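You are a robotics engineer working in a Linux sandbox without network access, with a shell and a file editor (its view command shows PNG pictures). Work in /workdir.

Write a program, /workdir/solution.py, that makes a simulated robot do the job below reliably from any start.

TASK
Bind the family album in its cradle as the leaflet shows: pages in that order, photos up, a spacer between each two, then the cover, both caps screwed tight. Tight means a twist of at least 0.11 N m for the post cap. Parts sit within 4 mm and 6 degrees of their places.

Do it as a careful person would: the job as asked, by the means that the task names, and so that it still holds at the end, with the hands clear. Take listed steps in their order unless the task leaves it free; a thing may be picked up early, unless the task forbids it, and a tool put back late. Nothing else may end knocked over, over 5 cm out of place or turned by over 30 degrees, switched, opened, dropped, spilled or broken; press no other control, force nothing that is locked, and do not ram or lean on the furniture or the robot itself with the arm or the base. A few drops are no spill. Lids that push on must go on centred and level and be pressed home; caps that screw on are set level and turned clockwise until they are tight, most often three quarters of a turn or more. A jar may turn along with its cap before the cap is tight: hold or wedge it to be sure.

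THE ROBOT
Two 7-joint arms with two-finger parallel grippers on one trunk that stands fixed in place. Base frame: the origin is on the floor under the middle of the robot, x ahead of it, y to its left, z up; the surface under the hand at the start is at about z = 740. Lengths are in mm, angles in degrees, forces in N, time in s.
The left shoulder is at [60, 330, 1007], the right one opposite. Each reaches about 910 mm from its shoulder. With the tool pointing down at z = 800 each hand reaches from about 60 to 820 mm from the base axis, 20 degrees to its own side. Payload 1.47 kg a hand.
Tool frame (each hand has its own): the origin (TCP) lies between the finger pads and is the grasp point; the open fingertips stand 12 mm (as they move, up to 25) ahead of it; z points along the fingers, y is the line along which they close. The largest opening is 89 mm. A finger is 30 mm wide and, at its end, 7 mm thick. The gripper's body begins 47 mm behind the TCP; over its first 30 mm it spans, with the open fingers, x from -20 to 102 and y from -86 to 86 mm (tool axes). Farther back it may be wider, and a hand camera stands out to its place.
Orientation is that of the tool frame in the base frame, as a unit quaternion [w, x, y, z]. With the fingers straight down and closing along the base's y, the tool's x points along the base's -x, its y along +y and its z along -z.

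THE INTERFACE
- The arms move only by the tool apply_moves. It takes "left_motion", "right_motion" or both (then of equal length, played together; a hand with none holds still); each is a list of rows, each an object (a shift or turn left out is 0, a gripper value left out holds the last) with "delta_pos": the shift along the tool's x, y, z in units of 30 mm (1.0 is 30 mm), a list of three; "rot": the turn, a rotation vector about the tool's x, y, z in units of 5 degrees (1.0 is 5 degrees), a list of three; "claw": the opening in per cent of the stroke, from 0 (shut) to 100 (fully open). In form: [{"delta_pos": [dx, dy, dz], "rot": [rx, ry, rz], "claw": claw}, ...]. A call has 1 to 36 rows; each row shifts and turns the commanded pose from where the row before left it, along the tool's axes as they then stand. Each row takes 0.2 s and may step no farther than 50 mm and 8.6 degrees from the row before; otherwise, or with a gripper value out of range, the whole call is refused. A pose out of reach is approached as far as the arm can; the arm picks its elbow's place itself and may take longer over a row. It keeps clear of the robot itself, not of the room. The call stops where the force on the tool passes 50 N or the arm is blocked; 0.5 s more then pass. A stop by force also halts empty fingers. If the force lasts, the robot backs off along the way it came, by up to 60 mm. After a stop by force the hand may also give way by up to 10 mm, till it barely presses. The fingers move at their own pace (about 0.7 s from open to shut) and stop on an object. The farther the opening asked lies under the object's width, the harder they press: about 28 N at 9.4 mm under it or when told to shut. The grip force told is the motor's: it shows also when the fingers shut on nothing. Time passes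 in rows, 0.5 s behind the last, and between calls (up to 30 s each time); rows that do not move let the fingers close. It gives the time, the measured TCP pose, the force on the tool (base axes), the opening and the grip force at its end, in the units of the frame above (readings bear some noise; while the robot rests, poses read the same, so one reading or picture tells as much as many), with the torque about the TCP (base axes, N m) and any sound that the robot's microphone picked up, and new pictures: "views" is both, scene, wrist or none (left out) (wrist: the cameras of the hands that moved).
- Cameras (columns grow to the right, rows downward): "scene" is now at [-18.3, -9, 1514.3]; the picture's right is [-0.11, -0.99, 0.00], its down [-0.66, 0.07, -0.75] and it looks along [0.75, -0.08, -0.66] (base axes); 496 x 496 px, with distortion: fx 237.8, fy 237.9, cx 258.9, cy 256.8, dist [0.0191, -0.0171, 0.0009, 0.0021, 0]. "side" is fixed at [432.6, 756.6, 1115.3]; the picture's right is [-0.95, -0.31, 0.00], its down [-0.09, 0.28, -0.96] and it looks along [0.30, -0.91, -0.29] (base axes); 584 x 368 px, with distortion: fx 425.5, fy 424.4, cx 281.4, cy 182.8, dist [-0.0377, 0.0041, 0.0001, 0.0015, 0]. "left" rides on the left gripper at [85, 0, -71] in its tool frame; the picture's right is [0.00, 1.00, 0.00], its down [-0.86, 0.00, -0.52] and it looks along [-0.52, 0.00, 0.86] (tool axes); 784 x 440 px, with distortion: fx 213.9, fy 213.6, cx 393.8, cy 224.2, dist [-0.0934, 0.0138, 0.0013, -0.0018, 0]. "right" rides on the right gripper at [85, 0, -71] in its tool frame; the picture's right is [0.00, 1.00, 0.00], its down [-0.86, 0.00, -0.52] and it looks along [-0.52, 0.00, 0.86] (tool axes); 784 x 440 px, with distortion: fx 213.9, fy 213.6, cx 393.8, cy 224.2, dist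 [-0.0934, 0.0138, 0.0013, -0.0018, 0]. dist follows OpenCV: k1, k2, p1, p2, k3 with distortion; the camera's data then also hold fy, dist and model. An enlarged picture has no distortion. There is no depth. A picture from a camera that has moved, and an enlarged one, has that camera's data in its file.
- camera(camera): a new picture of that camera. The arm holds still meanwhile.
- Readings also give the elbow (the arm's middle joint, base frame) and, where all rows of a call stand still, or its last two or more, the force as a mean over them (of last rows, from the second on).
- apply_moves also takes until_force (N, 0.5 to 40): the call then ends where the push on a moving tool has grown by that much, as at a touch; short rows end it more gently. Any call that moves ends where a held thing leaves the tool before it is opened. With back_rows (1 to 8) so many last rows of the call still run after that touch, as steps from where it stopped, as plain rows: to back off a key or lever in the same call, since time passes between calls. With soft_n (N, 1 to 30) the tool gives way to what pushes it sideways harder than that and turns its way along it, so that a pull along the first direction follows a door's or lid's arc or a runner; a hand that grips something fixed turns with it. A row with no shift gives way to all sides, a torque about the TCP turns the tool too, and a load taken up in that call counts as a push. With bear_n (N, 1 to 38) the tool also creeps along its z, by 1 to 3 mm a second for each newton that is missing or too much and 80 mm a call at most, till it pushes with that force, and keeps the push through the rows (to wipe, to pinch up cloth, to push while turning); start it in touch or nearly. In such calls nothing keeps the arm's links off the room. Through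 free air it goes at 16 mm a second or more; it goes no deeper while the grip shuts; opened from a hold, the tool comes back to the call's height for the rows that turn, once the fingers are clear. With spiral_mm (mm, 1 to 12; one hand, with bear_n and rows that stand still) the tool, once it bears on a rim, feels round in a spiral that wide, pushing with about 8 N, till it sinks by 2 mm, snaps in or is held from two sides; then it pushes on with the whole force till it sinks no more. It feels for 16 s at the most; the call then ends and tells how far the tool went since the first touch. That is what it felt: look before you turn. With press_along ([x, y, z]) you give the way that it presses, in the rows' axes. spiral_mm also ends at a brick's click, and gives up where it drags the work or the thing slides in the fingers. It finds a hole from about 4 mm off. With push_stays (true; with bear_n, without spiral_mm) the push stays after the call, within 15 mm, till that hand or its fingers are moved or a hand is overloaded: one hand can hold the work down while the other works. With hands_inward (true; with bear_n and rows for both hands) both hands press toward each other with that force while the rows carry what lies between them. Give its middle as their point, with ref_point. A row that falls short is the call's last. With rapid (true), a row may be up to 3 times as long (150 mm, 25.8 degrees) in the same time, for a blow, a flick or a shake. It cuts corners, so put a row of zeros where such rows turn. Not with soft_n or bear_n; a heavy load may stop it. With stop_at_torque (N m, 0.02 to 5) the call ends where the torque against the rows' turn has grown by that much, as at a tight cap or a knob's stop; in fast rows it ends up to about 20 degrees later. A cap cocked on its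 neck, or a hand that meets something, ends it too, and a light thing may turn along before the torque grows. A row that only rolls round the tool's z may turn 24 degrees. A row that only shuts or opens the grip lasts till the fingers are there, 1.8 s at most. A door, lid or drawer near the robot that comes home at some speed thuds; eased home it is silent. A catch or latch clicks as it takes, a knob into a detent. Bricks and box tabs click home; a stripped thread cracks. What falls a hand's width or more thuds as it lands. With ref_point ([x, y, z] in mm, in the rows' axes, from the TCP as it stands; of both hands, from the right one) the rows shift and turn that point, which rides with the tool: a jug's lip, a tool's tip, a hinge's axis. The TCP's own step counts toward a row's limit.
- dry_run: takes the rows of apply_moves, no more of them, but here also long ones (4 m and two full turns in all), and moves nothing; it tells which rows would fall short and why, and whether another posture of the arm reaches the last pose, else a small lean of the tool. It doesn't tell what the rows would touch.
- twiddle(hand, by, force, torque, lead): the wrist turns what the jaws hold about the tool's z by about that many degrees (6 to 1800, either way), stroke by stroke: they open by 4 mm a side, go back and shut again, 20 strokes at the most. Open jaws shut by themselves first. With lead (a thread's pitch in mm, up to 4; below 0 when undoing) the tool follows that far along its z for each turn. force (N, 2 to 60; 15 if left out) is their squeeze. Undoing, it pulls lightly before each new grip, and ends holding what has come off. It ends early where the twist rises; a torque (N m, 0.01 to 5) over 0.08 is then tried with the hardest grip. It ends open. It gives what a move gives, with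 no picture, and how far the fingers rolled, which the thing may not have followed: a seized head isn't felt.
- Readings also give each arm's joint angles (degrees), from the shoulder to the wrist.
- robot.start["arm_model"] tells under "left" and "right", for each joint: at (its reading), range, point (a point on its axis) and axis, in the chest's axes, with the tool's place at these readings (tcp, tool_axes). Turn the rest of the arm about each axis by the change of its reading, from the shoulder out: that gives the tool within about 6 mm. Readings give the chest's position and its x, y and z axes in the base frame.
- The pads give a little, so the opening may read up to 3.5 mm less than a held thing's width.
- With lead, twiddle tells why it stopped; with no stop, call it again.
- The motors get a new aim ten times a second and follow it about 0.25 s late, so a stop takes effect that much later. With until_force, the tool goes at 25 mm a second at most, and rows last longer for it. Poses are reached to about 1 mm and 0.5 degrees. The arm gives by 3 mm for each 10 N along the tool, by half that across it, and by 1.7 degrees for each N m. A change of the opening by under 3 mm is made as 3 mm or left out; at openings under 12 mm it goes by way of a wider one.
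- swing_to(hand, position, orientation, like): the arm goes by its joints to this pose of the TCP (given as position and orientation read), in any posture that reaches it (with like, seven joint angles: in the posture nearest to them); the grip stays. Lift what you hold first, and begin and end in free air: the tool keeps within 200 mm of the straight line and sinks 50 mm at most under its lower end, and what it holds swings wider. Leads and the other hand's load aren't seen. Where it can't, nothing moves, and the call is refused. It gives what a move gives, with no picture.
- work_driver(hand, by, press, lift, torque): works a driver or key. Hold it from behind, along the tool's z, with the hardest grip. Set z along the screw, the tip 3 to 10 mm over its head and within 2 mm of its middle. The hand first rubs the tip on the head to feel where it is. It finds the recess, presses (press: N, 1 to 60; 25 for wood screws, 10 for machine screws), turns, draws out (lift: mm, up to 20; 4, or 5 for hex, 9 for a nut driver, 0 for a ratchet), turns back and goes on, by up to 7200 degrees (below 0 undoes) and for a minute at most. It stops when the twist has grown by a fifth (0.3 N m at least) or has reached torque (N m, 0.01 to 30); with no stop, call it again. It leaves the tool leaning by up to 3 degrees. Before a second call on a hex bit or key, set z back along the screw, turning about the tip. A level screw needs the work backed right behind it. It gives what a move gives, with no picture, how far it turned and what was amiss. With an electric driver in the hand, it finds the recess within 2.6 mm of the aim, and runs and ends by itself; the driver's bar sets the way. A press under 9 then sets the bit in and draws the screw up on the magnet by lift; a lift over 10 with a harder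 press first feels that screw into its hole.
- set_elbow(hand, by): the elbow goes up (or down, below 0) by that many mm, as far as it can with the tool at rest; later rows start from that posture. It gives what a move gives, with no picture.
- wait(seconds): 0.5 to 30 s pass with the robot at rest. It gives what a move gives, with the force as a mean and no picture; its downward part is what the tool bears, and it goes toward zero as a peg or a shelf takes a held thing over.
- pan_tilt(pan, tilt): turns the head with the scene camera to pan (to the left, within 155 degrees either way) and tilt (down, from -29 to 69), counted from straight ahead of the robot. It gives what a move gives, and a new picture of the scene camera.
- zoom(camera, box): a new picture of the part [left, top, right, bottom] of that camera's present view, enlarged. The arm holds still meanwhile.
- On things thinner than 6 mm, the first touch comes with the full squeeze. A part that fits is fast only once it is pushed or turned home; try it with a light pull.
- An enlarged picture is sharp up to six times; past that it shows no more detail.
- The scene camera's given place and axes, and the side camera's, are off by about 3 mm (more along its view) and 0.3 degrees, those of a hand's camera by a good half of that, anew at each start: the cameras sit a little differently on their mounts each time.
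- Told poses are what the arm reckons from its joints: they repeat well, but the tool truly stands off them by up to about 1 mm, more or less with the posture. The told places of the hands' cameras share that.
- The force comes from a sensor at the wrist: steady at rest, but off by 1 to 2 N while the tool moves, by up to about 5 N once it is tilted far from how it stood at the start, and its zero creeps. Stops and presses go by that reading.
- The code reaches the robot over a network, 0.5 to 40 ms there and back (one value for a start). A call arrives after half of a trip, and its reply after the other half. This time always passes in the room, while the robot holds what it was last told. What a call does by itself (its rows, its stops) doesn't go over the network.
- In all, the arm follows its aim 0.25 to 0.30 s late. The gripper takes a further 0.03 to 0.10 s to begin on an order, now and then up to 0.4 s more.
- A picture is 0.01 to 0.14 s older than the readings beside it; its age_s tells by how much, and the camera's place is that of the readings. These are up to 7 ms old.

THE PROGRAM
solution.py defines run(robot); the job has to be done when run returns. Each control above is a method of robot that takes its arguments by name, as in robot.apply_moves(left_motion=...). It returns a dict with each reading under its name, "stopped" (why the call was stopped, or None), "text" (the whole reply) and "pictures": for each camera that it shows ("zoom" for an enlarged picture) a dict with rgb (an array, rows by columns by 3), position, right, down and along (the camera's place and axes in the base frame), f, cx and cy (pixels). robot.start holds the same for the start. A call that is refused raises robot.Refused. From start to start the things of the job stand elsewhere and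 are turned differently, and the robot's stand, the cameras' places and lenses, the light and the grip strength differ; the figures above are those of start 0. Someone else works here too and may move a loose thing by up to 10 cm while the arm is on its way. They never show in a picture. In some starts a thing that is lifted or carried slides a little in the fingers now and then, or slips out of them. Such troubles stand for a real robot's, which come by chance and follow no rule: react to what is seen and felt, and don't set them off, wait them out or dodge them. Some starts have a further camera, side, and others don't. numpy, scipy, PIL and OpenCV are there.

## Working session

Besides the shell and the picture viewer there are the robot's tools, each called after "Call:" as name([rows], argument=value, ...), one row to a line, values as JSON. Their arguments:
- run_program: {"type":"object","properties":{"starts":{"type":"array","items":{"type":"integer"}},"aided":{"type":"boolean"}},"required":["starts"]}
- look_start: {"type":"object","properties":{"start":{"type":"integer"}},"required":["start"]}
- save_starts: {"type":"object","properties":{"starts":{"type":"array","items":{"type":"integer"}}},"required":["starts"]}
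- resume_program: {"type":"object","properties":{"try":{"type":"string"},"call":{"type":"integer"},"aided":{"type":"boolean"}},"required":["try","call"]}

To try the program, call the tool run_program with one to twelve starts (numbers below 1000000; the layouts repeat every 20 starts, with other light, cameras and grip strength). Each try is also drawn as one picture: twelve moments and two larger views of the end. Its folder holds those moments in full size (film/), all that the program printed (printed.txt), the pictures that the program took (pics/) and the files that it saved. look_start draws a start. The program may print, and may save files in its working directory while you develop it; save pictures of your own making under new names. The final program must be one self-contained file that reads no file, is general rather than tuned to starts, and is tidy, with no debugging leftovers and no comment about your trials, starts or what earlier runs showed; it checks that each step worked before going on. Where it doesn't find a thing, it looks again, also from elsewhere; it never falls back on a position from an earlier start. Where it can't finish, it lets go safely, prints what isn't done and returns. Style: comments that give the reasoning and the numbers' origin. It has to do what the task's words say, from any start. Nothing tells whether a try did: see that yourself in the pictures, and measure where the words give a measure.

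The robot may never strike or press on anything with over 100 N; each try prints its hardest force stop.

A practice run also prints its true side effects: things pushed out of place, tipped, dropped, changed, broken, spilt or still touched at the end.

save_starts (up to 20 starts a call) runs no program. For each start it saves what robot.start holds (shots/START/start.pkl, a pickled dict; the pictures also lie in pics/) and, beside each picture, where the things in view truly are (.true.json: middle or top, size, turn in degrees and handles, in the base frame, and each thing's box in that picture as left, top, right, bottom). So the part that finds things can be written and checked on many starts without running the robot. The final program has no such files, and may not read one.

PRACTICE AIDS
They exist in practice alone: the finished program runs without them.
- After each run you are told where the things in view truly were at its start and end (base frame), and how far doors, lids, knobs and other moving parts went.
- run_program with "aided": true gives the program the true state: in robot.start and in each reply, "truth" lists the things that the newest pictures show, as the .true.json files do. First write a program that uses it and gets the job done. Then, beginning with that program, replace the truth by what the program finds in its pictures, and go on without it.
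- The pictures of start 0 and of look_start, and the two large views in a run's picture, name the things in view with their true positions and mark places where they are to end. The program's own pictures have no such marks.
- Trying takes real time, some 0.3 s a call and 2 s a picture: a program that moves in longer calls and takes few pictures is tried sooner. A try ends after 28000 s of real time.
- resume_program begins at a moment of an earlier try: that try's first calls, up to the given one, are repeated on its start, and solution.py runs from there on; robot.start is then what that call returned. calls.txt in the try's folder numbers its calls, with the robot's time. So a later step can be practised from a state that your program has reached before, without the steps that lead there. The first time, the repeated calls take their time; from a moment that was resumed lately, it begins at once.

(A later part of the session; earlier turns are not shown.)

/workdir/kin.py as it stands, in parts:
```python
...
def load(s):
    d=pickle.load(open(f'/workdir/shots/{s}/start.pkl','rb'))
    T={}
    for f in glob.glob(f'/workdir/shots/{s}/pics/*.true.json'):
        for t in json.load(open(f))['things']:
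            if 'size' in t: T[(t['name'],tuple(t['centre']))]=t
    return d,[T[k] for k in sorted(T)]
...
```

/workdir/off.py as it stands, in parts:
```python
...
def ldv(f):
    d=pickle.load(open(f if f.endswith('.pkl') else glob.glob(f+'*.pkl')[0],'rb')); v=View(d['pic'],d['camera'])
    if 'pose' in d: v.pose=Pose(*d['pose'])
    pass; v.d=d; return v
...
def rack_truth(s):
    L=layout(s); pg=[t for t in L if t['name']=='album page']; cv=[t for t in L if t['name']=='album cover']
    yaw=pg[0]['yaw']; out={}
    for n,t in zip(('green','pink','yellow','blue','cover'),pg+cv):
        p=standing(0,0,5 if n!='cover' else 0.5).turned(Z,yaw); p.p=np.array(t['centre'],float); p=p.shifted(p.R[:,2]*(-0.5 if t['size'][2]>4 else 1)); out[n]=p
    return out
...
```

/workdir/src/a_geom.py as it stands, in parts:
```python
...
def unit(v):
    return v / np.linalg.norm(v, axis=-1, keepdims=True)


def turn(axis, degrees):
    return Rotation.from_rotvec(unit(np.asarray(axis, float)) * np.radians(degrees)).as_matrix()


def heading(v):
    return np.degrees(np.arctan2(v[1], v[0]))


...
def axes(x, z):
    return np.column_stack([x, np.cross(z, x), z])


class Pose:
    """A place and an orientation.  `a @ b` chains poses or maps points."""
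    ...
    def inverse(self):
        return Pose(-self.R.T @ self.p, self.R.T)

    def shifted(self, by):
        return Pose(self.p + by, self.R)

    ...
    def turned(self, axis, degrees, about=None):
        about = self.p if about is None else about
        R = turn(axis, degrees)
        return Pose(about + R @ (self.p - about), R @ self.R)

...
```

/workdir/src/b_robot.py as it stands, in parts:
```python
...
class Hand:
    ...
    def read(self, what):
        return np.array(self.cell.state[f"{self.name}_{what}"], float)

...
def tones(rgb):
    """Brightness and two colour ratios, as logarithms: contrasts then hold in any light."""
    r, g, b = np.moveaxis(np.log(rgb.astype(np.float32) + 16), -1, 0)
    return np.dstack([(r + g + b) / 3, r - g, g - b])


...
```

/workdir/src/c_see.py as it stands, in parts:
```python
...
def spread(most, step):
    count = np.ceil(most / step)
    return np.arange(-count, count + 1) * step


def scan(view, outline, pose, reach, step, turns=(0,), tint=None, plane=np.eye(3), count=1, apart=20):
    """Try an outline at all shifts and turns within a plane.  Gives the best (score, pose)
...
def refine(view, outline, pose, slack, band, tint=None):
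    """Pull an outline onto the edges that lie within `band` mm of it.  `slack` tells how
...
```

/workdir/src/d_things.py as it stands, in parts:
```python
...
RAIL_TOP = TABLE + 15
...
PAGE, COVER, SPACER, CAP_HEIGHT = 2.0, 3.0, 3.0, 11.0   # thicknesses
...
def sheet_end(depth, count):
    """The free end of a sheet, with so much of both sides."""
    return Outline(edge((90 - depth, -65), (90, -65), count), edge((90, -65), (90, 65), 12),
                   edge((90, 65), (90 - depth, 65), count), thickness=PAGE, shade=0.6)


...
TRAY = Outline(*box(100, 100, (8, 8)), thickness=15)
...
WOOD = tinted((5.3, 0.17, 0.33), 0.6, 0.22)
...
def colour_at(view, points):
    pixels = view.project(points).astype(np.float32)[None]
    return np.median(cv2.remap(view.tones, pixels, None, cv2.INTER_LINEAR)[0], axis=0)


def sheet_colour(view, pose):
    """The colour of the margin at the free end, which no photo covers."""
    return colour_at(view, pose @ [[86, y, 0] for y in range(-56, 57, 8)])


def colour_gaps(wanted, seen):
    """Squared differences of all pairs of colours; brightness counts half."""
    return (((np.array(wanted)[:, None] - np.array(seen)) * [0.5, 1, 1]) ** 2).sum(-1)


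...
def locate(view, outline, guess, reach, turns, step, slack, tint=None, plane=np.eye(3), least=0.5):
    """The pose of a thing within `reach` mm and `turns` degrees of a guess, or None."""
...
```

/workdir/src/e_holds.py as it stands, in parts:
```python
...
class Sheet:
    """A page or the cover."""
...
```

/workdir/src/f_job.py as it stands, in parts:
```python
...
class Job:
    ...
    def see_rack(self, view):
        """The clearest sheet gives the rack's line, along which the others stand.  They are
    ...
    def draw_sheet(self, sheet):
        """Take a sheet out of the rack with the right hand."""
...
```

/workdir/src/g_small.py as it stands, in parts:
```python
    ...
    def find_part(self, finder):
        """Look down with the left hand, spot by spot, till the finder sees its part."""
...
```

View /workdir/v/a.png

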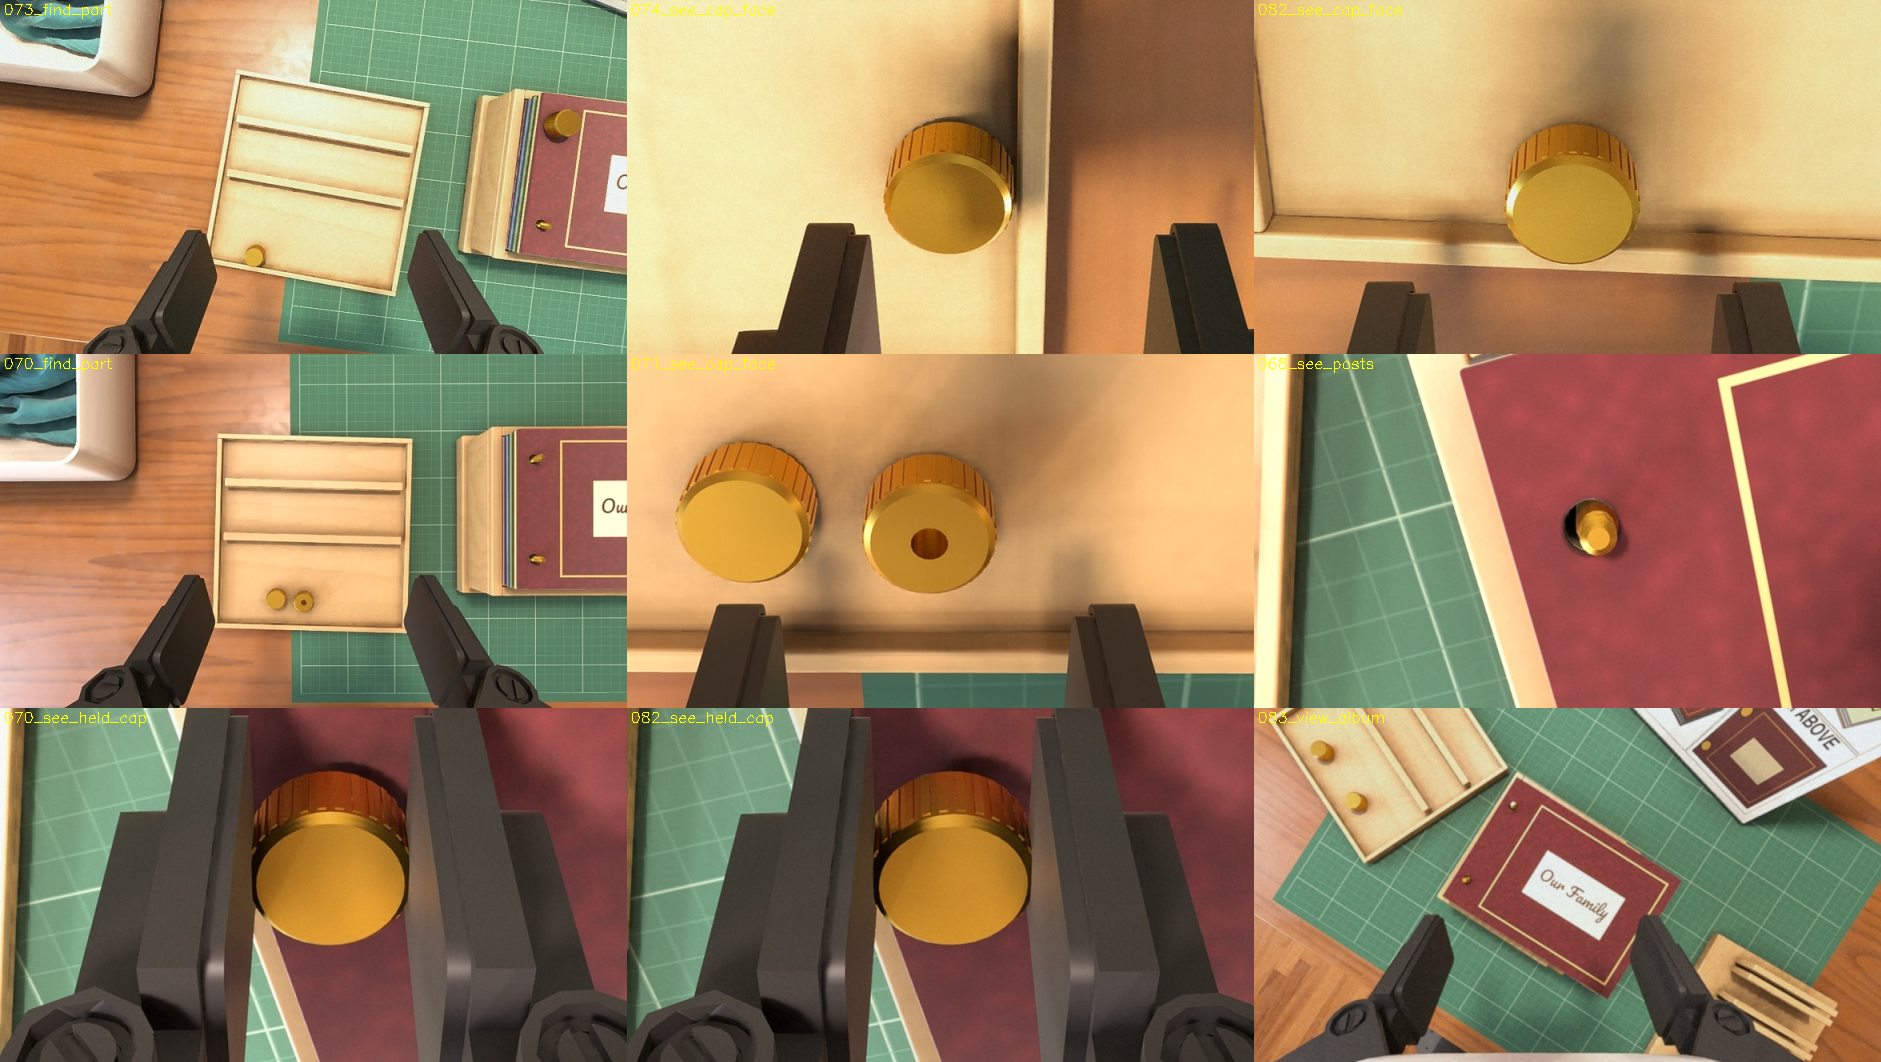

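```bash
cd /workdir; sed -n '40,80p' off.py; cat > t12.py <<'E'
exec(open('off.py').read()); exec(open('src/e_holds.py').read())
import sys as _sys
LOG=[]
def DBG(*a): LOG.append(a)
def tray_truth(s):
    for f in glob.glob(f'shots/{s%20}/pics/*.true.json'):
        t=json.load(open(f)); t=t if isinstance(t,list) else t.get('things',t)
        for x in t:
            if x['name']=='binding tray': return Pose([*x['centre'][:2],RAIL_TOP],turn(Z,x['yaw']+90))
if __name__=='__main__':
  E={}
  for d in sorted(glob.glob('runs/029*')+glob.glob('runs/032*')):
    s=int(d.split('start')[1]); T=tray_truth(s)
    if T is None: print(s,'no truth'); continue
    o=[]
    for f in sorted(glob.glob(d+'/*find_part.pkl'))[:5:2]:
        v=ldv(f)
        if np.linalg.norm(v.d['points'][:2]-T.p[:2])>30: continue
        for name,tint in (('wood',WOOD),('pale',pale_wood)):
            p=locate(v,TRAY,Pose(v.d['points']),30,30,4,(4,4,0,0,0,3),tint,least=0); p=LOG[-1][3]
            e=T.inverse()@p; o.append('%s %.2f/%.2f %4.1f %4.1f %4.1f'%(name,LOG[-1][1],LOG[-1][2],*e.p[:2],heading(e.R[:,0])))
    print(s,' | '.join(o))
E
python t12.py
```

```text
import json
def layout(s):
    T={}
    for f in glob.glob(f'/workdir/shots/{s%20}/pics/*.true.json'):
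        for t in json.load(open(f))['things']:
            if 'size' in t: T[(t['name'],tuple(t['centre']))]=t
    return [T[k] for k in sorted(T)]
def rack_truth(s):
    L=layout(s); pg=[t for t in L if t['name']=='album page']; cv=[t for t in L if t['name']=='album cover']
    yaw=pg[0]['yaw']; out={}
    for n,t in zip(('green','pink','yellow','blue','cover'),pg+cv):
        p=standing(0,0,5 if n!='cover' else 0.5).turned(Z,yaw); p.p=np.array(t['centre'],float); p=p.shifted(p.R[:,2]*(-0.5 if t['size'][2]>4 else 1)); out[n]=p
    return out
def hue(c):
    c=np.asarray(c); u=c[...,1]/2**.5; v=(c[...,1]+2*c[...,2])/6**.5
    return np.degrees(np.arctan2(v,u)),np.hypot(u,v)
def fc(c): h,s=hue(c); return '%.1f/%4.0f/%.2f'%(c[0],h,s)
0 wood 0.57/0.62  2.4  1.0 -0.0 | pale 0.69/0.75  1.7 -1.3 -0.4 | wood 0.61/0.59  2.1  1.2 -0.1 | pale 0.67/0.62  0.4 -0.9 -0.9 | wood 0.59/0.72 -5.1  0.2  0.2 | pale 0.72/0.75  1.0 -0.9 -0.6
1 wood 0.56/0.59  2.2  1.5 -0.5 | pale 0.70/0.72 -0.3 -1.3 -0.6 | wood 0.56/0.56  2.1  1.1 -0.4 | pale 0.71/0.69 -0.4 -1.3 -0.5
3 
5 wood 0.70/0.81  1.2  0.8 -0.2 | pale 0.70/0.81  1.2  0.8 -0.2 | wood 0.68/0.69  1.7  1.1 -0.1 | pale 0.69/0.66  1.8  1.1 -0.0 | wood 0.72/0.66  1.6  1.2  0.2 | pale 0.72/0.66  1.6  1.2  0.1
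7 wood 0.80/0.91  1.1  1.1 -0.0 | pale 0.80/0.91  1.1  1.1 -0.0 | wood 0.77/0.91  1.5  0.9  0.0 | pale 0.77/0.91  1.5  0.9  0.0
8 wood 0.70/0.62  2.6  1.6 -0.0 | pale 0.71/0.66  2.5  1.4 -0.1 | wood 0.64/0.53 -1.6  4.1  2.6 | pale 0.71/0.69  0.7  0.2 -0.9
10 wood 0.83/0.75  3.3 -0.0 -0.0 | pale 0.83/0.78  3.4  0.0 -0.1 | wood 0.80/0.75  3.2  0.4 -0.1 | pale 0.80/0.75  3.2  0.4 -0.1 | wood 0.80/0.81  3.4  1.0 -0.0 | pale 0.80/0.78  3.4  1.0 -0.0
11 wood 0.62/0.84  2.6  1.1 -0.2 | pale 0.69/1.00  0.5 -0.1 -0.4 | wood 0.59/0.75  0.1  2.5  2.5 | pale 0.65/0.88  1.1 -0.2 -0.6 | wood 0.61/0.69  2.3  5.7 -0.3 | pale 0.66/0.81  0.2 -0.5 -0.5
12 no truth
13 no truth
14 no truth
15 wood 0.73/0.78  2.2  0.8  0.0 | pale 0.73/0.81  2.2  0.8  0.0 | wood 0.74/0.88  2.3 -0.2  0.1 | pale 0.74/0.81  2.3 -0.2  0.2 | wood 0.74/0.88  2.0  0.5 -0.1 | pale 0.75/0.88  2.0  0.5 -0.1
16 
17 no truth
18 wood 0.75/0.69  1.7  1.1  0.1 | pale 0.75/0.69  1.7  1.1  0.1 | wood 0.81/0.81  1.2  1.0 -0.1 | pale 0.81/0.81  1.2  1.0 -0.1
19 no truth
3 wood 0.86/0.88  0.7  0.1 -0.5 | pale 0.86/0.88  0.7  0.1 -0.5
9 wood 0.69/0.59  2.0  0.5 -0.1 | pale 0.72/0.66  1.9  0.3 -0.3 | wood 0.70/0.56  1.6  0.2 -0.0 | pale 0.71/0.69  1.2 -0.3 -0.5 | wood 0.63/0.53  1.6  0.3  0.1 | pale 0.68/0.75  1.0 -1.3 -0.9
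```

```bash
cd /workdir; cat > hz.py <<'E'
exec(open('off.py').read()); exec(open('src/e_holds.py').read())
import sys as _sys,re,os
LOG=[]
def DBG(*a): LOG.append(a)
RUNS=sorted(glob.glob('runs/029*')+glob.glob('runs/032*'))
NAMES=('pink','blue','green','yellow','cover')
def logp(d,pat):
    for l in open(d+'/log.txt'):
        m=re.match(r'\s+#(\d+) '+pat+r'.*?p\[([^\]]*)\] r\[([^\]]*)\]',l)
        if m: yield int(m.group(1)),Pose([float(x) for x in m.group(2).split()],Rotation.from_rotvec([float(x) for x in m.group(3).split()],degrees=True).as_matrix()),l
def start(d): return int(d.split('start')[1])
def sheets(d):
    f=sorted(glob.glob(d+'/*see_rack.pkl'))
    if not f: return None
    v=ldv(f[0]); T=rack_truth(start(d)); out={}
    for n in NAMES:
        s=Sheet(n,np.zeros(3),2); 
        sc,p=scan(v,sheet_end(28,4),T[n],10,2)[0]
        out[n]=Sheet(n,sheet_colour(v,p),COVER if n=='cover' else PAGE); out[n].pose=T[n]
    return out
def cast(v,g):
    w=copy.copy(v); w.rgb=np.clip(v.rgb*np.array(g),0,255).astype(np.uint8); w.tones=tones(w.rgb); return w
CASTS=[(1,1,1),(1.25,1.15,1.05),(1.05,1.15,1.25),(.9,.8,.7),(.7,.8,.9)]
def pmap(f,xs):
    import multiprocessing as mp
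    cv2.setNumThreads(1)
    with mp.Pool(os.cpu_count()) as P: return P.map(f,xs,1)
E
nproc; cat > t13.py <<'E'
exec(open('hz.py').read())
def one(d):
    S=sheets(d); out=[]
    if not S: return out
    rng=np.random.default_rng(1)
    for f in sorted(glob.glob(d+'/*draw_sheet.pkl')):
        v=ldv(f); pts=v.d['points']; c=pts.mean(0)
        n=min(S,key=lambda n:np.linalg.norm(S[n].pose.p-c)); sh=S[n]; T=sh.pose
        guess=Pose(c,axes(unit(pts[2]-pts[0]),unit(np.cross(pts[2]-pts[0],pts[1]-pts[0]))))
        r=[]
        for k in range(3):
          g=guess.shifted([*rng.normal(0,3*(k>0),2),0]).turned(Z,rng.normal(0,1*(k>0)))
          for mode in (0,1):
            if mode==0:
                score, p = scan(v, sheet_end(60, 5), g, 20, 1.5, spread(4, 1), sh.tint)[0]
            else:
                score,p=max((scan(v, sheet_end(100, 8), g.turned(g.R[:,1],l,g@[90,0,0]), 20, 1.5, spread(4, 1), sh.tint)[0] for l in (-3,0,2.5)),key=lambda x:x[0])
            pose, share = refine(v, sheet_end(130, 12), p, (1.5, 4, 6, 3, 4, 0), 3)
            e=T.inverse()@(pose@[90,0,0])-[90,0,0]
            r.append((score,share,e[1],e[2],np.degrees(np.arcsin(pose.R[2,2]))))
        col=colour_at(v,pose@[[x,y,0] for x in range(0,76,15) for y in (-58,58)])
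        gaps=colour_gaps([S[m].colour for m in NAMES],[col]).ravel(); i=NAMES.index(n)
        out.append((f[5:-15],n,np.array(r),gaps[i],np.delete(gaps,i).min()))
    return out
for o in pmap(one,RUNS):
    for f,n,r,g,g2 in o:
        a,b=r[0::2],r[1::2]
        flag=min(a[:,1].min(),b[:,1].min())<0.85 or np.ptp(r[:,2:4],axis=0).max()>1.5 or g2<g+0.04 or r[:,0].min()<0.55
        if flag: print(f,n,'gap %.2f %.2f'%(g,g2),'\n  old',a.round(1).tolist(),'\n  new',b.round(1).tolist())
E
time python t13.py
```

```text
2
029_start0/058 cover gap 0.13 0.09 
  old [[0.7, 1.0, -0.5, -10.3, 3.0], [0.7, 0.9, -1.9, -9.1, 3.2], [0.7, 0.9, -0.5, -10.4, 3.0]] 
  new [[0.7, 1.0, -0.5, -10.3, 3.0], [0.7, 0.9, -1.9, -9.1, 3.2], [0.7, 0.9, -0.5, -10.4, 3.0]]
029_start0/060 cover gap 0.25 0.04 
  old [[0.4, 0.7, -11.3, 7.2, 3.4], [0.4, 0.6, -9.2, 7.1, 3.0], [0.4, 0.6, -8.3, 7.1, 2.2]] 
  new [[0.4, 1.0, -7.2, 7.6, -3.1], [0.4, 1.0, -7.3, 7.6, -3.1], [0.4, 0.8, -7.7, 7.3, -1.6]]
029_start0/063 cover gap 0.22 0.04 
  old [[0.5, 0.6, -9.4, 7.1, 1.2], [0.5, 0.7, -9.1, 7.0, 0.9], [0.5, 0.6, -9.0, 7.1, 0.9]] 
  new [[0.5, 1.0, -7.3, 7.7, -3.1], [0.4, 1.0, -7.3, 7.6, -3.0], [0.5, 1.0, -7.4, 7.6, -3.0]]
029_start1/056 cover gap 0.18 0.05 
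  old [[0.6, 1.0, -0.1, 0.4, 0.6], [0.6, 1.0, -0.1, 0.4, 0.5], [0.6, 1.0, -0.2, 0.4, 0.5]] 
  new [[0.6, 1.0, -0.1, 0.4, 0.4], [0.6, 1.0, -0.1, 0.4, 0.5], [0.6, 1.0, -0.2, 0.4, 0.5]]
029_start5/060 cover gap 0.18 0.03 
  old [[0.7, 1.0, 0.3, -0.7, 0.6], [0.7, 1.0, 0.3, -0.6, 0.5], [0.7, 1.0, 0.3, -0.6, 0.5]] 
  new [[0.7, 1.0, 0.2, 1.0, -0.3], [0.7, 1.0, 0.2, 0.9, -0.2], [0.7, 1.0, 0.2, 1.0, -0.2]]
029_start7/057 cover gap 0.18 0.02 
  old [[0.6, 1.0, 1.8, 0.9, 0.5], [0.6, 1.0, 1.8, 0.9, 0.4], [0.6, 1.0, 1.8, 0.9, 0.5]] 
  new [[0.6, 1.0, 1.8, 1.0, 0.4], [0.6, 1.0, 1.8, 0.9, 0.4], [0.6, 1.0, 1.8, 0.9, 0.4]]
029_start8/051 yellow gap 0.04 0.07 
  old [[0.6, 1.0, 0.7, 1.6, 4.5], [0.6, 1.0, 0.7, 1.6, 4.4], [0.6, 1.0, 0.7, 1.6, 4.5]] 
  new [[0.6, 1.0, 0.7, 1.6, 4.5], [0.6, 1.0, 0.7, 1.6, 4.4], [0.6, 1.0, 0.7, 1.6, 4.5]]
029_start8/057 cover gap 0.09 0.04 
  old [[0.5, 1.0, 0.5, 1.9, 0.1], [0.5, 0.9, -0.0, 3.4, 0.3], [0.5, 1.0, 0.5, 1.9, 0.1]] 
  new [[0.6, 1.0, 0.5, 1.9, 0.0], [0.6, 0.9, 0.1, 2.9, 0.4], [0.6, 1.0, 0.5, 1.9, 0.1]]
032_start10/059 cover gap 0.11 0.04 
  old [[0.6, 0.9, -1.0, 2.8, 0.2], [0.6, 0.9, -1.0, 2.7, 0.4], [0.6, 1.0, -0.9, 2.8, -0.4]] 
  new [[0.6, 0.9, -1.0, 2.8, 0.1], [0.6, 0.9, -1.0, 2.8, 0.1], [0.6, 1.0, -0.9, 2.9, -0.5]]
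032_start11/059 cover gap 0.16 0.03 
  old [[0.6, 0.9, 0.7, 1.4, 0.9], [0.6, 0.9, 0.8, 1.4, 0.9], [0.6, 0.9, 0.8, 1.4, 0.9]] 
  new [[0.7, 1.0, 1.2, 0.0, 0.5], [0.7, 1.0, 1.1, 1.9, -0.6], [0.6, 0.9, 0.8, 1.5, 0.8]]
032_start12/051 yellow gap 0.02 0.03 
  old [[0.6, 1.0, -0.2, 1.1, 5.2], [0.7, 1.0, -0.2, 1.0, 5.2], [0.6, 1.0, -0.2, 1.0, 5.2]] 
  new [[0.6, 1.0, -0.2, 1.0, 5.3], [0.6, 1.0, -0.2, 1.0, 5.2], [0.6, 1.0, -0.2, 1.1, 5.2]]
032_start12/057 cover gap 0.29 0.05 
  old [[0.6, 0.9, -0.3, 3.3, 0.1], [0.6, 1.0, 0.2, 1.7, 0.2], [0.6, 1.0, 0.3, 1.7, 0.3]] 
  new [[0.6, 1.0, 0.2, 1.8, 0.2], [0.6, 1.0, 0.2, 1.7, 0.2], [0.6, 1.0, 0.2, 1.8, 0.2]]
032_start13/058 cover gap 0.21 0.03 
  old [[0.6, 1.0, -0.4, -0.2, 0.1], [0.6, 1.0, -0.5, -0.2, 0.2], [0.6, 1.0, -0.4, -0.2, 0.1]] 
  new [[0.7, 1.0, -0.4, -0.2, 0.0], [0.7, 1.0, -0.4, -0.2, 0.1], [0.7, 1.0, -0.4, -0.2, -0.0]]
032_start14/058 cover gap 0.24 0.03 
  old [[0.6, 1.0, 0.8, 1.9, 0.3], [0.6, 1.0, 0.8, 1.9, 0.3], [0.6, 1.0, 0.8, 1.9, 0.3]] 
  new [[0.6, 1.0, 0.7, 1.9, 0.3], [0.6, 1.0, 0.8, 1.9, 0.3], [0.6, 1.0, 0.8, 1.9, 0.3]]
032_start15/058 cover gap 0.19 0.03 
  old [[0.5, 0.9, -1.0, 3.7, 0.5], [0.5, 0.9, -1.0, 3.7, 0.4], [0.5, 1.0, -0.2, 2.1, 0.3]] 
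  new [[0.5, 0.9, -1.0, 3.7, 0.3], [0.5, 0.9, -1.0, 3.7, 0.3], [0.5, 0.9, -0.9, 3.8, 0.1]]
032_start18/058 cover gap 0.19 0.06 
  old [[0.6, 0.9, 2.4, 2.8, 1.2], [0.6, 0.9, 2.4, 2.8, 1.2], [0.6, 0.9, 2.3, 2.7, 1.2]] 
  new [[0.6, 0.9, 2.3, 2.8, 1.1], [0.6, 0.9, 2.2, 3.3, -0.4], [0.6, 0.9, 2.2, 3.4, -0.5]]
032_start3/012 pink gap 0.06 0.12 
  old [[0.6, 1.0, 0.2, -2.0, 5.3], [0.6, 1.0, 0.1, -2.0, 5.3], [0.6, 1.0, 0.1, -2.1, 5.4]] 
  new [[0.5, 1.0, 0.2, -2.0, 5.4], [0.5, 1.0, 0.1, -2.1, 5.4], [0.5, 1.0, 0.1, -2.1, 5.4]]
032_start3/037 green gap 0.04 0.04 
  old [[0.7, 0.9, 0.4, -1.5, 5.4], [0.7, 0.9, 0.3, -1.4, 5.4], [0.7, 0.9, 0.3, -1.4, 5.6]] 
  new [[0.7, 0.9, 0.4, -1.4, 5.5], [0.7, 0.9, 0.4, -1.4, 5.5], [0.7, 0.9, 0.4, -1.4, 5.5]]
032_start3/040 green gap 0.03 0.03 
  old [[0.7, 1.0, 0.4, -1.8, 5.5], [0.7, 1.0, 0.5, -1.9, 5.5], [0.7, 1.0, 0.4, -1.8, 5.5]] 
  new [[0.7, 1.0, 0.5, -1.8, 5.5], [0.7, 1.0, 0.5, -1.8, 5.5], [0.7, 1.0, 0.5, -1.8, 5.5]]
032_start3/043 green gap 0.03 0.03 
  old [[0.7, 0.9, 0.3, -1.7, 5.6], [0.7, 0.9, 0.3, -1.7, 5.6], [0.7, 0.9, 0.3, -1.7, 5.6]] 
  new [[0.7, 0.9, 0.4, -1.6, 5.5], [0.7, 0.9, 0.3, -1.7, 5.6], [0.7, 0.9, 0.3, -1.6, 5.5]]
032_start3/046 green gap 0.03 0.03 
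  old [[0.7, 1.0, 0.3, -1.5, 5.5], [0.7, 1.0, 0.3, -1.4, 5.5], [0.7, 0.9, 0.4, -1.5, 5.5]] 
  new [[0.7, 1.0, 0.4, -1.5, 5.5], [0.7, 1.0, 0.3, -1.4, 5.5], [0.7, 1.0, 0.4, -1.4, 5.5]]
032_start3/049 green gap 0.03 0.03 
  old [[0.7, 0.9, 0.4, -1.7, 5.6], [0.7, 0.9, 0.4, -1.7, 5.7], [0.7, 0.9, 0.4, -1.8, 5.7]] 
  new [[0.7, 0.9, 0.5, -1.8, 5.8], [0.7, 0.9, 0.5, -1.7, 5.7], [0.7, 0.9, 0.5, -1.7, 5.7]]
032_start3/052 green gap 0.03 0.03 
  old [[0.7, 0.9, 0.2, -1.6, 5.5], [0.7, 0.9, 0.2, -1.6, 5.5], [0.7, 0.9, 0.3, -1.6, 5.5]] 
  new [[0.7, 0.9, 0.3, -1.6, 5.6], [0.7, 0.9, 0.3, -1.6, 5.6], [0.7, 0.9, 0.2, -1.5, 5.5]]
032_start3/055 green gap 0.03 0.03 
  old [[0.7, 0.9, 0.5, -1.7, 5.5], [0.7, 0.9, 0.5, -1.6, 5.4], [0.7, 0.9, 0.5, -1.6, 5.4]] 
  new [[0.7, 0.9, 0.5, -1.7, 5.5], [0.7, 0.9, 0.6, -1.7, 5.5], [0.7, 0.9, 0.5, -1.6, 5.4]]
032_start3/058 green gap 0.04 0.04 
  old [[0.7, 0.9, 0.3, -1.5, 5.6], [0.7, 0.9, 0.3, -1.5, 5.6], [0.7, 0.9, 0.3, -1.5, 5.6]] 
  new [[0.7, 0.9, 0.4, -1.5, 5.6], [0.7, 0.9, 0.4, -1.5, 5.5], [0.7, 0.9, 0.3, -1.5, 5.6]]
032_start9/051 yellow gap 0.01 0.09 
  old [[0.6, 0.9, 0.8, -0.2, 5.4], [0.6, 0.9, 0.9, -0.2, 5.4], [0.6, 0.9, 0.9, -0.2, 5.4]] 
  new [[0.6, 0.9, 1.9, 0.0, 5.5], [0.6, 0.9, 8.5, 1.3, 6.8], [0.6, 0.8, 8.5, -0.6, 5.7]]
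032_start9/054 yellow gap 0.01 0.10 
  old [[0.6, 0.9, 1.1, -0.2, 5.4], [0.6, 0.8, 8.7, 0.3, 5.7], [0.6, 0.9, 1.1, -0.1, 5.4]] 
  new [[0.7, 0.8, 7.2, 1.5, 6.4], [0.7, 0.8, 7.9, 1.5, 6.6], [0.7, 0.8, 8.1, -0.4, 5.8]]
032_start9/060 cover gap 0.20 0.01 
  old [[0.5, 0.9, 1.7, 2.7, 0.9], [0.5, 1.0, 1.9, 2.9, -0.3], [0.5, 1.0, 1.9, 2.9, -0.3]] 
  new [[0.6, 1.0, 1.9, 2.9, -0.3], [0.6, 1.0, 1.9, 3.0, -0.3], [0.6, 1.0, 1.9, 2.9, -0.3]]
real	0m19.464s
user	0m37.802s
sys	0m0.288s
```

```bash
cd /workdir && cat mk.sh && wc -l src/*.py && cat src/a_geom.py src/b_robot.py
```

```text
cat src/a_geom.py src/b_robot.py src/c_see.py src/d_things.py src/e_holds.py src/f_job.py src/g_small.py src/dev.py $@ > solution.py; python -m pyflakes solution.py 2>/dev/null; python -c "import ast;ast.parse(open('solution.py').read())"
    93 src/a_geom.py
   255 src/b_robot.py
   121 src/c_see.py
   153 src/d_things.py
    30 src/dev.py
    90 src/e_holds.py
   514 src/e_job.py
   514 src/e_job_old.py
   376 src/f_job.py
   294 src/g_small.py
     1 src/tab.py
    37 src/x0.py
    81 src/x1.py
    43 src/x2.py
    13 src/x3.py
    14 src/x4.py
  2629 total
"""Bind the family album: four pages with spacers between them, the cover, two caps.

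The right hand lifts each sheet out of the rack from above and passes it to the left
hand, which lays it over the posts from the robot's side (the rack leaves no room for
a level right hand).  The right hand's camera lines holes and posts up meanwhile.
The left hand sets the spacers and the caps under its own camera.

Lengths are in mm and angles in degrees, in the base frame unless said otherwise.
"""
import copy
import itertools

import cv2
import numpy as np
from scipy.optimize import linear_sum_assignment
from scipy.spatial.transform import Rotation

X, Y, Z = np.eye(3)


class Trouble(Exception):
    """A step did not work."""


# ---------------------------------------------------------------- geometry

def unit(v):
    return v / np.linalg.norm(v, axis=-1, keepdims=True)


def turn(axis, degrees):
    return Rotation.from_rotvec(unit(np.asarray(axis, float)) * np.radians(degrees)).as_matrix()


def heading(v):
    return np.degrees(np.arctan2(v[1], v[0]))


def level(degrees):
    """The level unit vector with this heading."""
    return turn(Z, degrees) @ X


def axes(x, z):
    return np.column_stack([x, np.cross(z, x), z])


class Pose:
    """A place and an orientation.  `a @ b` chains poses or maps points."""

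    def __init__(self, p, R=np.eye(3)):
        self.p, self.R = np.array(p, float), np.array(R, float)

    def __matmul__(self, other):
        if isinstance(other, Pose):
            return Pose(self.p + self.R @ other.p, self.R @ other.R)
        return np.asarray(other, float) @ self.R.T + self.p

    def inverse(self):
        return Pose(-self.R.T @ self.p, self.R.T)

    def shifted(self, by):
        return Pose(self.p + by, self.R)

    def at_height(self, z):
        return Pose([self.p[0], self.p[1], z], self.R)

    def backed(self, by):
        """Moved back along its own z."""
        return self.shifted(-by * self.R[:, 2])

    def turned(self, axis, degrees, about=None):
        about = self.p if about is None else about
        R = turn(axis, degrees)
        return Pose(about + R @ (self.p - about), R @ self.R)

    def twist_to(self, other):
        """The rotation vector (degrees, own axes) that leads to the other orientation."""
        return Rotation.from_matrix(self.R.T @ other.R).as_rotvec(degrees=True)

    def toward(self, other, share):
        R = Rotation.from_rotvec(self.twist_to(other) * share, degrees=True).as_matrix()
        return Pose(self.p + (other.p - self.p) * share, self.R @ R)

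    def gap(self, other):
        return np.linalg.norm(other.p - self.p), np.linalg.norm(self.twist_to(other))


def downward(camera_heading, lean=0):
    """Fingers down, the camera on the given side, the tips swung that way by `lean`."""
    x = level(camera_heading)
    return turn(np.cross(x, Z), lean) @ axes(x, -Z)


# ---------------------------------------------------------------- the robot

# Link lengths, read off robot.start["arm_model"] with all joints at zero: (along, across).
UPPER_ARM, FOREARM, WRIST = (293.0, 52.5), (342.5, 77.5), (247.0, 76.0)
FULL_STRETCH = 645   # shoulder to wrist; the straight arm spans 648.8
EASY_STRETCH = 628   # up to here the elbow is bent enough to follow rows well
STROKE = 89.0        # the largest opening
TIP = 24.0           # nearly shut fingertips stand this far ahead of the TCP
ROW_TIME = 0.2
LENS = np.array([85.0, 0, -71])   # a hand's camera in the tool frame; it looks 31 degrees inward


class Hand:
    """One arm with its gripper.  Rows are relative, so it keeps the commanded pose."""

    def __init__(self, cell, name):
        self.cell, self.name = cell, name
        self.side = 1 if name == "right" else -1
        model = cell.state["arm_model"][name]
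        self.low, self.high = np.array(model["range"]).T
        self.shoulder = np.array(cell.state["chest position"]) + model["point"][0]
        self.aim = self.pose
        self.mount_error = np.zeros(3)   # of its camera, in the tool's axes
        self.load = None                 # the pose of what it holds, in the tool frame
        self.way_back = []               # the poses passed since that was taken
        # Out to the side, the arm is in the way of neither the other nor the head.
        self.rest = Pose([330, -480 * self.side, 1100], downward(0))

    def read(self, what):
        return np.array(self.cell.state[f"{self.name}_{what}"], float)

    @property
    def pose(self):
        w, x, y, z = self.read("orientation")
        return Pose(self.read("position"), Rotation.from_quat([x, y, z, w]).as_matrix())

    @property
    def width(self):
        return float(self.read("width"))

    @property
    def holds(self):
        return self.load is not None and self.width > 1

    def stretch(self, pose):
        """The least distance from shoulder to wrist with which a pose can be held."""
        d = pose.backed(WRIST[0]).p - self.shoulder
        along = d @ pose.R[:, 2]
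        return np.hypot(along, np.sqrt(d @ d - along ** 2) - WRIST[1])

    def least_lean(self, *pose_makers):
        """The least lean with which all these poses (functions of it) are in easy reach."""
        leans = range(0, 37, 2)
        stretch = [max(self.stretch(make(lean)) for make in pose_makers) for lean in leans]
        return leans[np.argmin(np.maximum(stretch, EASY_STRETCH))]

    def azimuth(self, point):
        return heading(point - self.shoulder)

    def postures(self, pose):
        """All joint sets that reach a pose, with elbow and wrist places.

        The last joint fixes the wrist.  The forearm then has to be square to the sixth
        axis and at a known angle to the line from the shoulder, which leaves two ways.
        """
        def dot(a, b):
            return (a * b).sum(-1, keepdims=True)

        def angle(a, b, about):
            return np.arctan2(dot(np.cross(a, b), about), dot(a, b))

        x, y, z = pose.R.T
        q7 = np.radians(np.arange(-174, 175, 3.0))[:, None]
        c, s = np.cos(q7 * self.side), np.sin(q7 * self.side)
        x6, y6 = s * y - c * x, -s * x - c * y
        wrist = pose.p - WRIST[0] * z + WRIST[1] * x6
        span = np.linalg.norm(wrist - self.shoulder, axis=1, keepdims=True)
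        line = (wrist - self.shoulder) / span
        upper, fore = np.hypot(*UPPER_ARM), np.hypot(*FOREARM)
        found = []
        with np.errstate(invalid="ignore"):
            cone = (np.arccos((fore ** 2 + span ** 2 - upper ** 2) / (2 * fore * span))
                    + np.arctan2(FOREARM[1], FOREARM[0]))
            a, b = dot(line, z), dot(line, x6)
            for way, flip in itertools.product((1, -1), repeat=2):
                q6 = -np.arctan2(b, a) - way * np.arccos(np.cos(cone) / np.hypot(a, b))
                z5 = np.cos(q6) * z - np.sin(q6) * x6
                x4 = np.cos(cone) * unit(z5 - dot(z5, line) * line) - np.sin(cone) * line
                y4 = np.cross(z5, x4)
                elbow = wrist - FOREARM[0] * z5 + FOREARM[1] * x4
                up = unit(elbow - self.shoulder)
                z3 = (UPPER_ARM[0] * up - UPPER_ARM[1] * np.cross(y4, up)) / upper
                q1 = np.arctan2(flip * z3[:, 1:2], flip * z3[:, :1])
                y2 = np.hstack([-np.sin(q1), np.cos(q1), 0 * q1])
                q = np.degrees(np.hstack([
                    self.side * q1, flip * np.arccos(z3[:, 2:]), self.side * angle(y2, y4, z3),
                    angle(z3, z5, y4) % (2 * np.pi), self.side * angle(y4, y6, z5),
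                    (q6 + np.pi) % (2 * np.pi) - np.pi, q7]))
                found.append(np.hstack([q, elbow])[((q > self.low) & (q < self.high)).all(1)])
        found = np.vstack(found)
        return found[:, :7], found[:, 7:]

    def swing(self, pose):
        """Go by the joints, into the plainest posture: elbow up, joints off their ends."""
        q, elbow = self.postures(pose)
        if not len(q):
            raise Trouble(f"the {self.name} hand cannot reach {pose.p.round()}")
        room = np.minimum(q - self.low, self.high - q).min(1)
        # A sixth joint below zero would hang the wrist under a level tool.
        merit = np.minimum(room, 45) + elbow[:, 2] / 5 - np.abs(q[:, 2]) / 4 - 200 * (q[:, 5] < 10)
        x, y, z, w = Rotation.from_matrix(pose.R).as_quat()
        reply = self.cell.call("swing_to", hand=self.name, position=pose.p.tolist(),
                               orientation=[w, x, y, z], like=q[np.argmax(merit)].tolist())
        self.arrive(pose, reply["stopped"])

    def move(self, *poses, speed=200, spin=40, width=None, **stops):
        """Go straight through the poses (mm/s, degrees/s).  With a stop condition,
        tell whether it was met; any other stop is trouble."""
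        rows, last = [], self.aim
        for goal in poses:
            far, round_ = last.gap(goal)
            count = max(1, int(np.ceil(max(far / speed, round_ / spin) / ROW_TIME - 0.01)))
            start = last
            for i in range(count):
                # The robot takes rows to a tenth of a mm and degree; the rest goes into the next.
                step = start.toward(goal, (i + 1) / count)
                shift, twist = (last.inverse() @ step.p).round(1), last.twist_to(step).round(1)
                last = last @ Pose(shift, Rotation.from_rotvec(twist, degrees=True).as_matrix())
                row = {"delta_pos": (shift / 30).tolist(), "rot": (twist / 5).tolist()}
                if width is not None:
                    row["claw"] = min(100, 100 * width / STROKE)
                rows.append((row, last))
        for first in range(0, len(rows), 36):
            part = rows[first:first + 36]
            motion = {f"{self.name}_motion": [row for row, _ in part]}
            stopped = self.cell.call("apply_moves", **motion, **stops)["stopped"]
            if stopped and stops and "asked" in stopped:
                self.aim = self.pose
                return True
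            self.arrive(part[-1][1], stopped)
        return False

    def arrive(self, goal, stopped):
        far, round_ = self.pose.gap(goal)
        if stopped or far > 4 or round_ > 3:
            self.aim = self.pose
            raise Trouble(f"the {self.name} hand did not get to {goal.p.round()}: "
                          f"{stopped or f'{far:.0f} mm and {round_:.0f} degrees short'}")
        self.aim = goal

    def grip(self, width):
        self.move(self.aim, width=width)

    def carry(self, *poses, **pace):
        self.move(*poses, **pace)
        self.way_back += poses

    def put_back(self):
        """Go back the way it came, and feel for the end."""
        place, *way = self.way_back
        self.rise(way[-1].p[2] if way else 0)
        self.move(*way[::-1], speed=100, spin=30)
        self.move(place, until_force=3)
        self.load = None

    def rise(self, z):
        """Go up to a height, and in toward the shoulder where the reach asks for it."""
        goal = self.aim.at_height(max(z, self.aim.p[2]))
        for _ in range(30):
            if self.stretch(goal) > EASY_STRETCH:
                goal = goal.shifted(-10 * level(self.azimuth(goal.p)))
        try:
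            self.move(goal)
        except Trouble:
            # Close to the trunk the arm may stop a little short, which is high enough.
            if self.pose.p[2] < z - 50:
                raise


def tones(rgb):
    """Brightness and two colour ratios, as logarithms: contrasts then hold in any light."""
    r, g, b = np.moveaxis(np.log(rgb.astype(np.float32) + 16), -1, 0)
    return np.dstack([(r + g + b) / 3, r - g, g - b])


class View:
    """A picture with its camera's geometry."""

    def __init__(self, picture, camera):
        self.rgb, self.camera = picture["rgb"], camera
        self.tones = tones(self.rgb)
        self.pose = Pose(picture["position"],
                         np.column_stack([picture[k] for k in ("right", "down", "along")]))
        self.f = np.array([picture["f"], picture.get("fy", picture["f"])])
        self.centre = np.array([picture["cx"], picture["cy"]])
        self.dist = picture.get("dist")

    def project(self, points):
        q = (np.asarray(points, float) - self.pose.p) @ self.pose.R
        xy = q[..., :2] / np.maximum(q[..., 2:], 1)
        if self.dist is not None:
            # Only used to aim a zoom, so the radial terms are enough.
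            r2 = np.minimum((xy ** 2).sum(-1, keepdims=True), 5)
            xy = xy * (1 + self.dist[0] * r2 + self.dist[1] * r2 ** 2)
        return self.centre + self.f * xy

    def scale(self, point):
        """Pixels to the mm at a point."""
        return self.f[0] / max((point - self.pose.p) @ self.pose.R[:, 2], 1)


class Cell:
    """The robot with its latest readings and its cameras."""

    def __init__(self, robot):
        self.robot, self.state = robot, dict(robot.start)
        self.left, self.right = Hand(self, "left"), Hand(self, "right")
        self.hands = {"left": self.left, "right": self.right}
        self.cameras = {name: View(shot, name) for name, shot in robot.start["pictures"].items()}
        self.mounts = {name: hand.pose.inverse() @ self.cameras[name].pose
                       for name, hand in self.hands.items()}

    def call(self, control, **arguments):
        try:
            reply = getattr(self.robot, control)(**arguments)
        except self.robot.Refused as why:
            raise Trouble(f"{control} was refused: {why}") from None
        self.state.update(reply)
        return reply

    def turn_head(self, point):
        d = point - self.cameras["scene"].pose.p
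        tilt = np.degrees(np.arctan2(-d[2], np.hypot(d[0], d[1])))
        reply = self.call("pan_tilt", pan=float(heading(d)), tilt=float(min(tilt, 68)))
        self.cameras["scene"] = View(reply["pictures"]["scene"], "scene")

    def look(self, camera, points, margin):
        """An enlarged picture that holds the points and a margin round them."""
        whole = self.cameras[camera]
        if camera in self.hands:
            whole.pose = self.hands[camera].pose @ self.mounts[camera]
        ring = margin * np.array([level(a) for a in range(0, 360, 45)])
        pixels = whole.project((np.reshape(points, (-1, 1, 3)) + ring).reshape(-1, 3))
        size = np.array(whole.rgb.shape[1::-1])
        low, high = np.clip(pixels.min(0), 0, size), np.clip(pixels.max(0), 0, size)
        half = np.maximum(high - low, size / 6) / 2   # pictures are sharp up to six times
        middle = np.clip((low + high) / 2, half, size - half)
        box = np.round([*(middle - half), *(middle + half)]).astype(int).tolist()
        view = View(self.call("zoom", camera=camera, box=box)["pictures"]["zoom"], camera)
        if camera in self.hands:
            hand = self.hands[camera]
            view.pose = view.pose.shifted(hand.pose.R @ hand.mount_error)
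        return view
```

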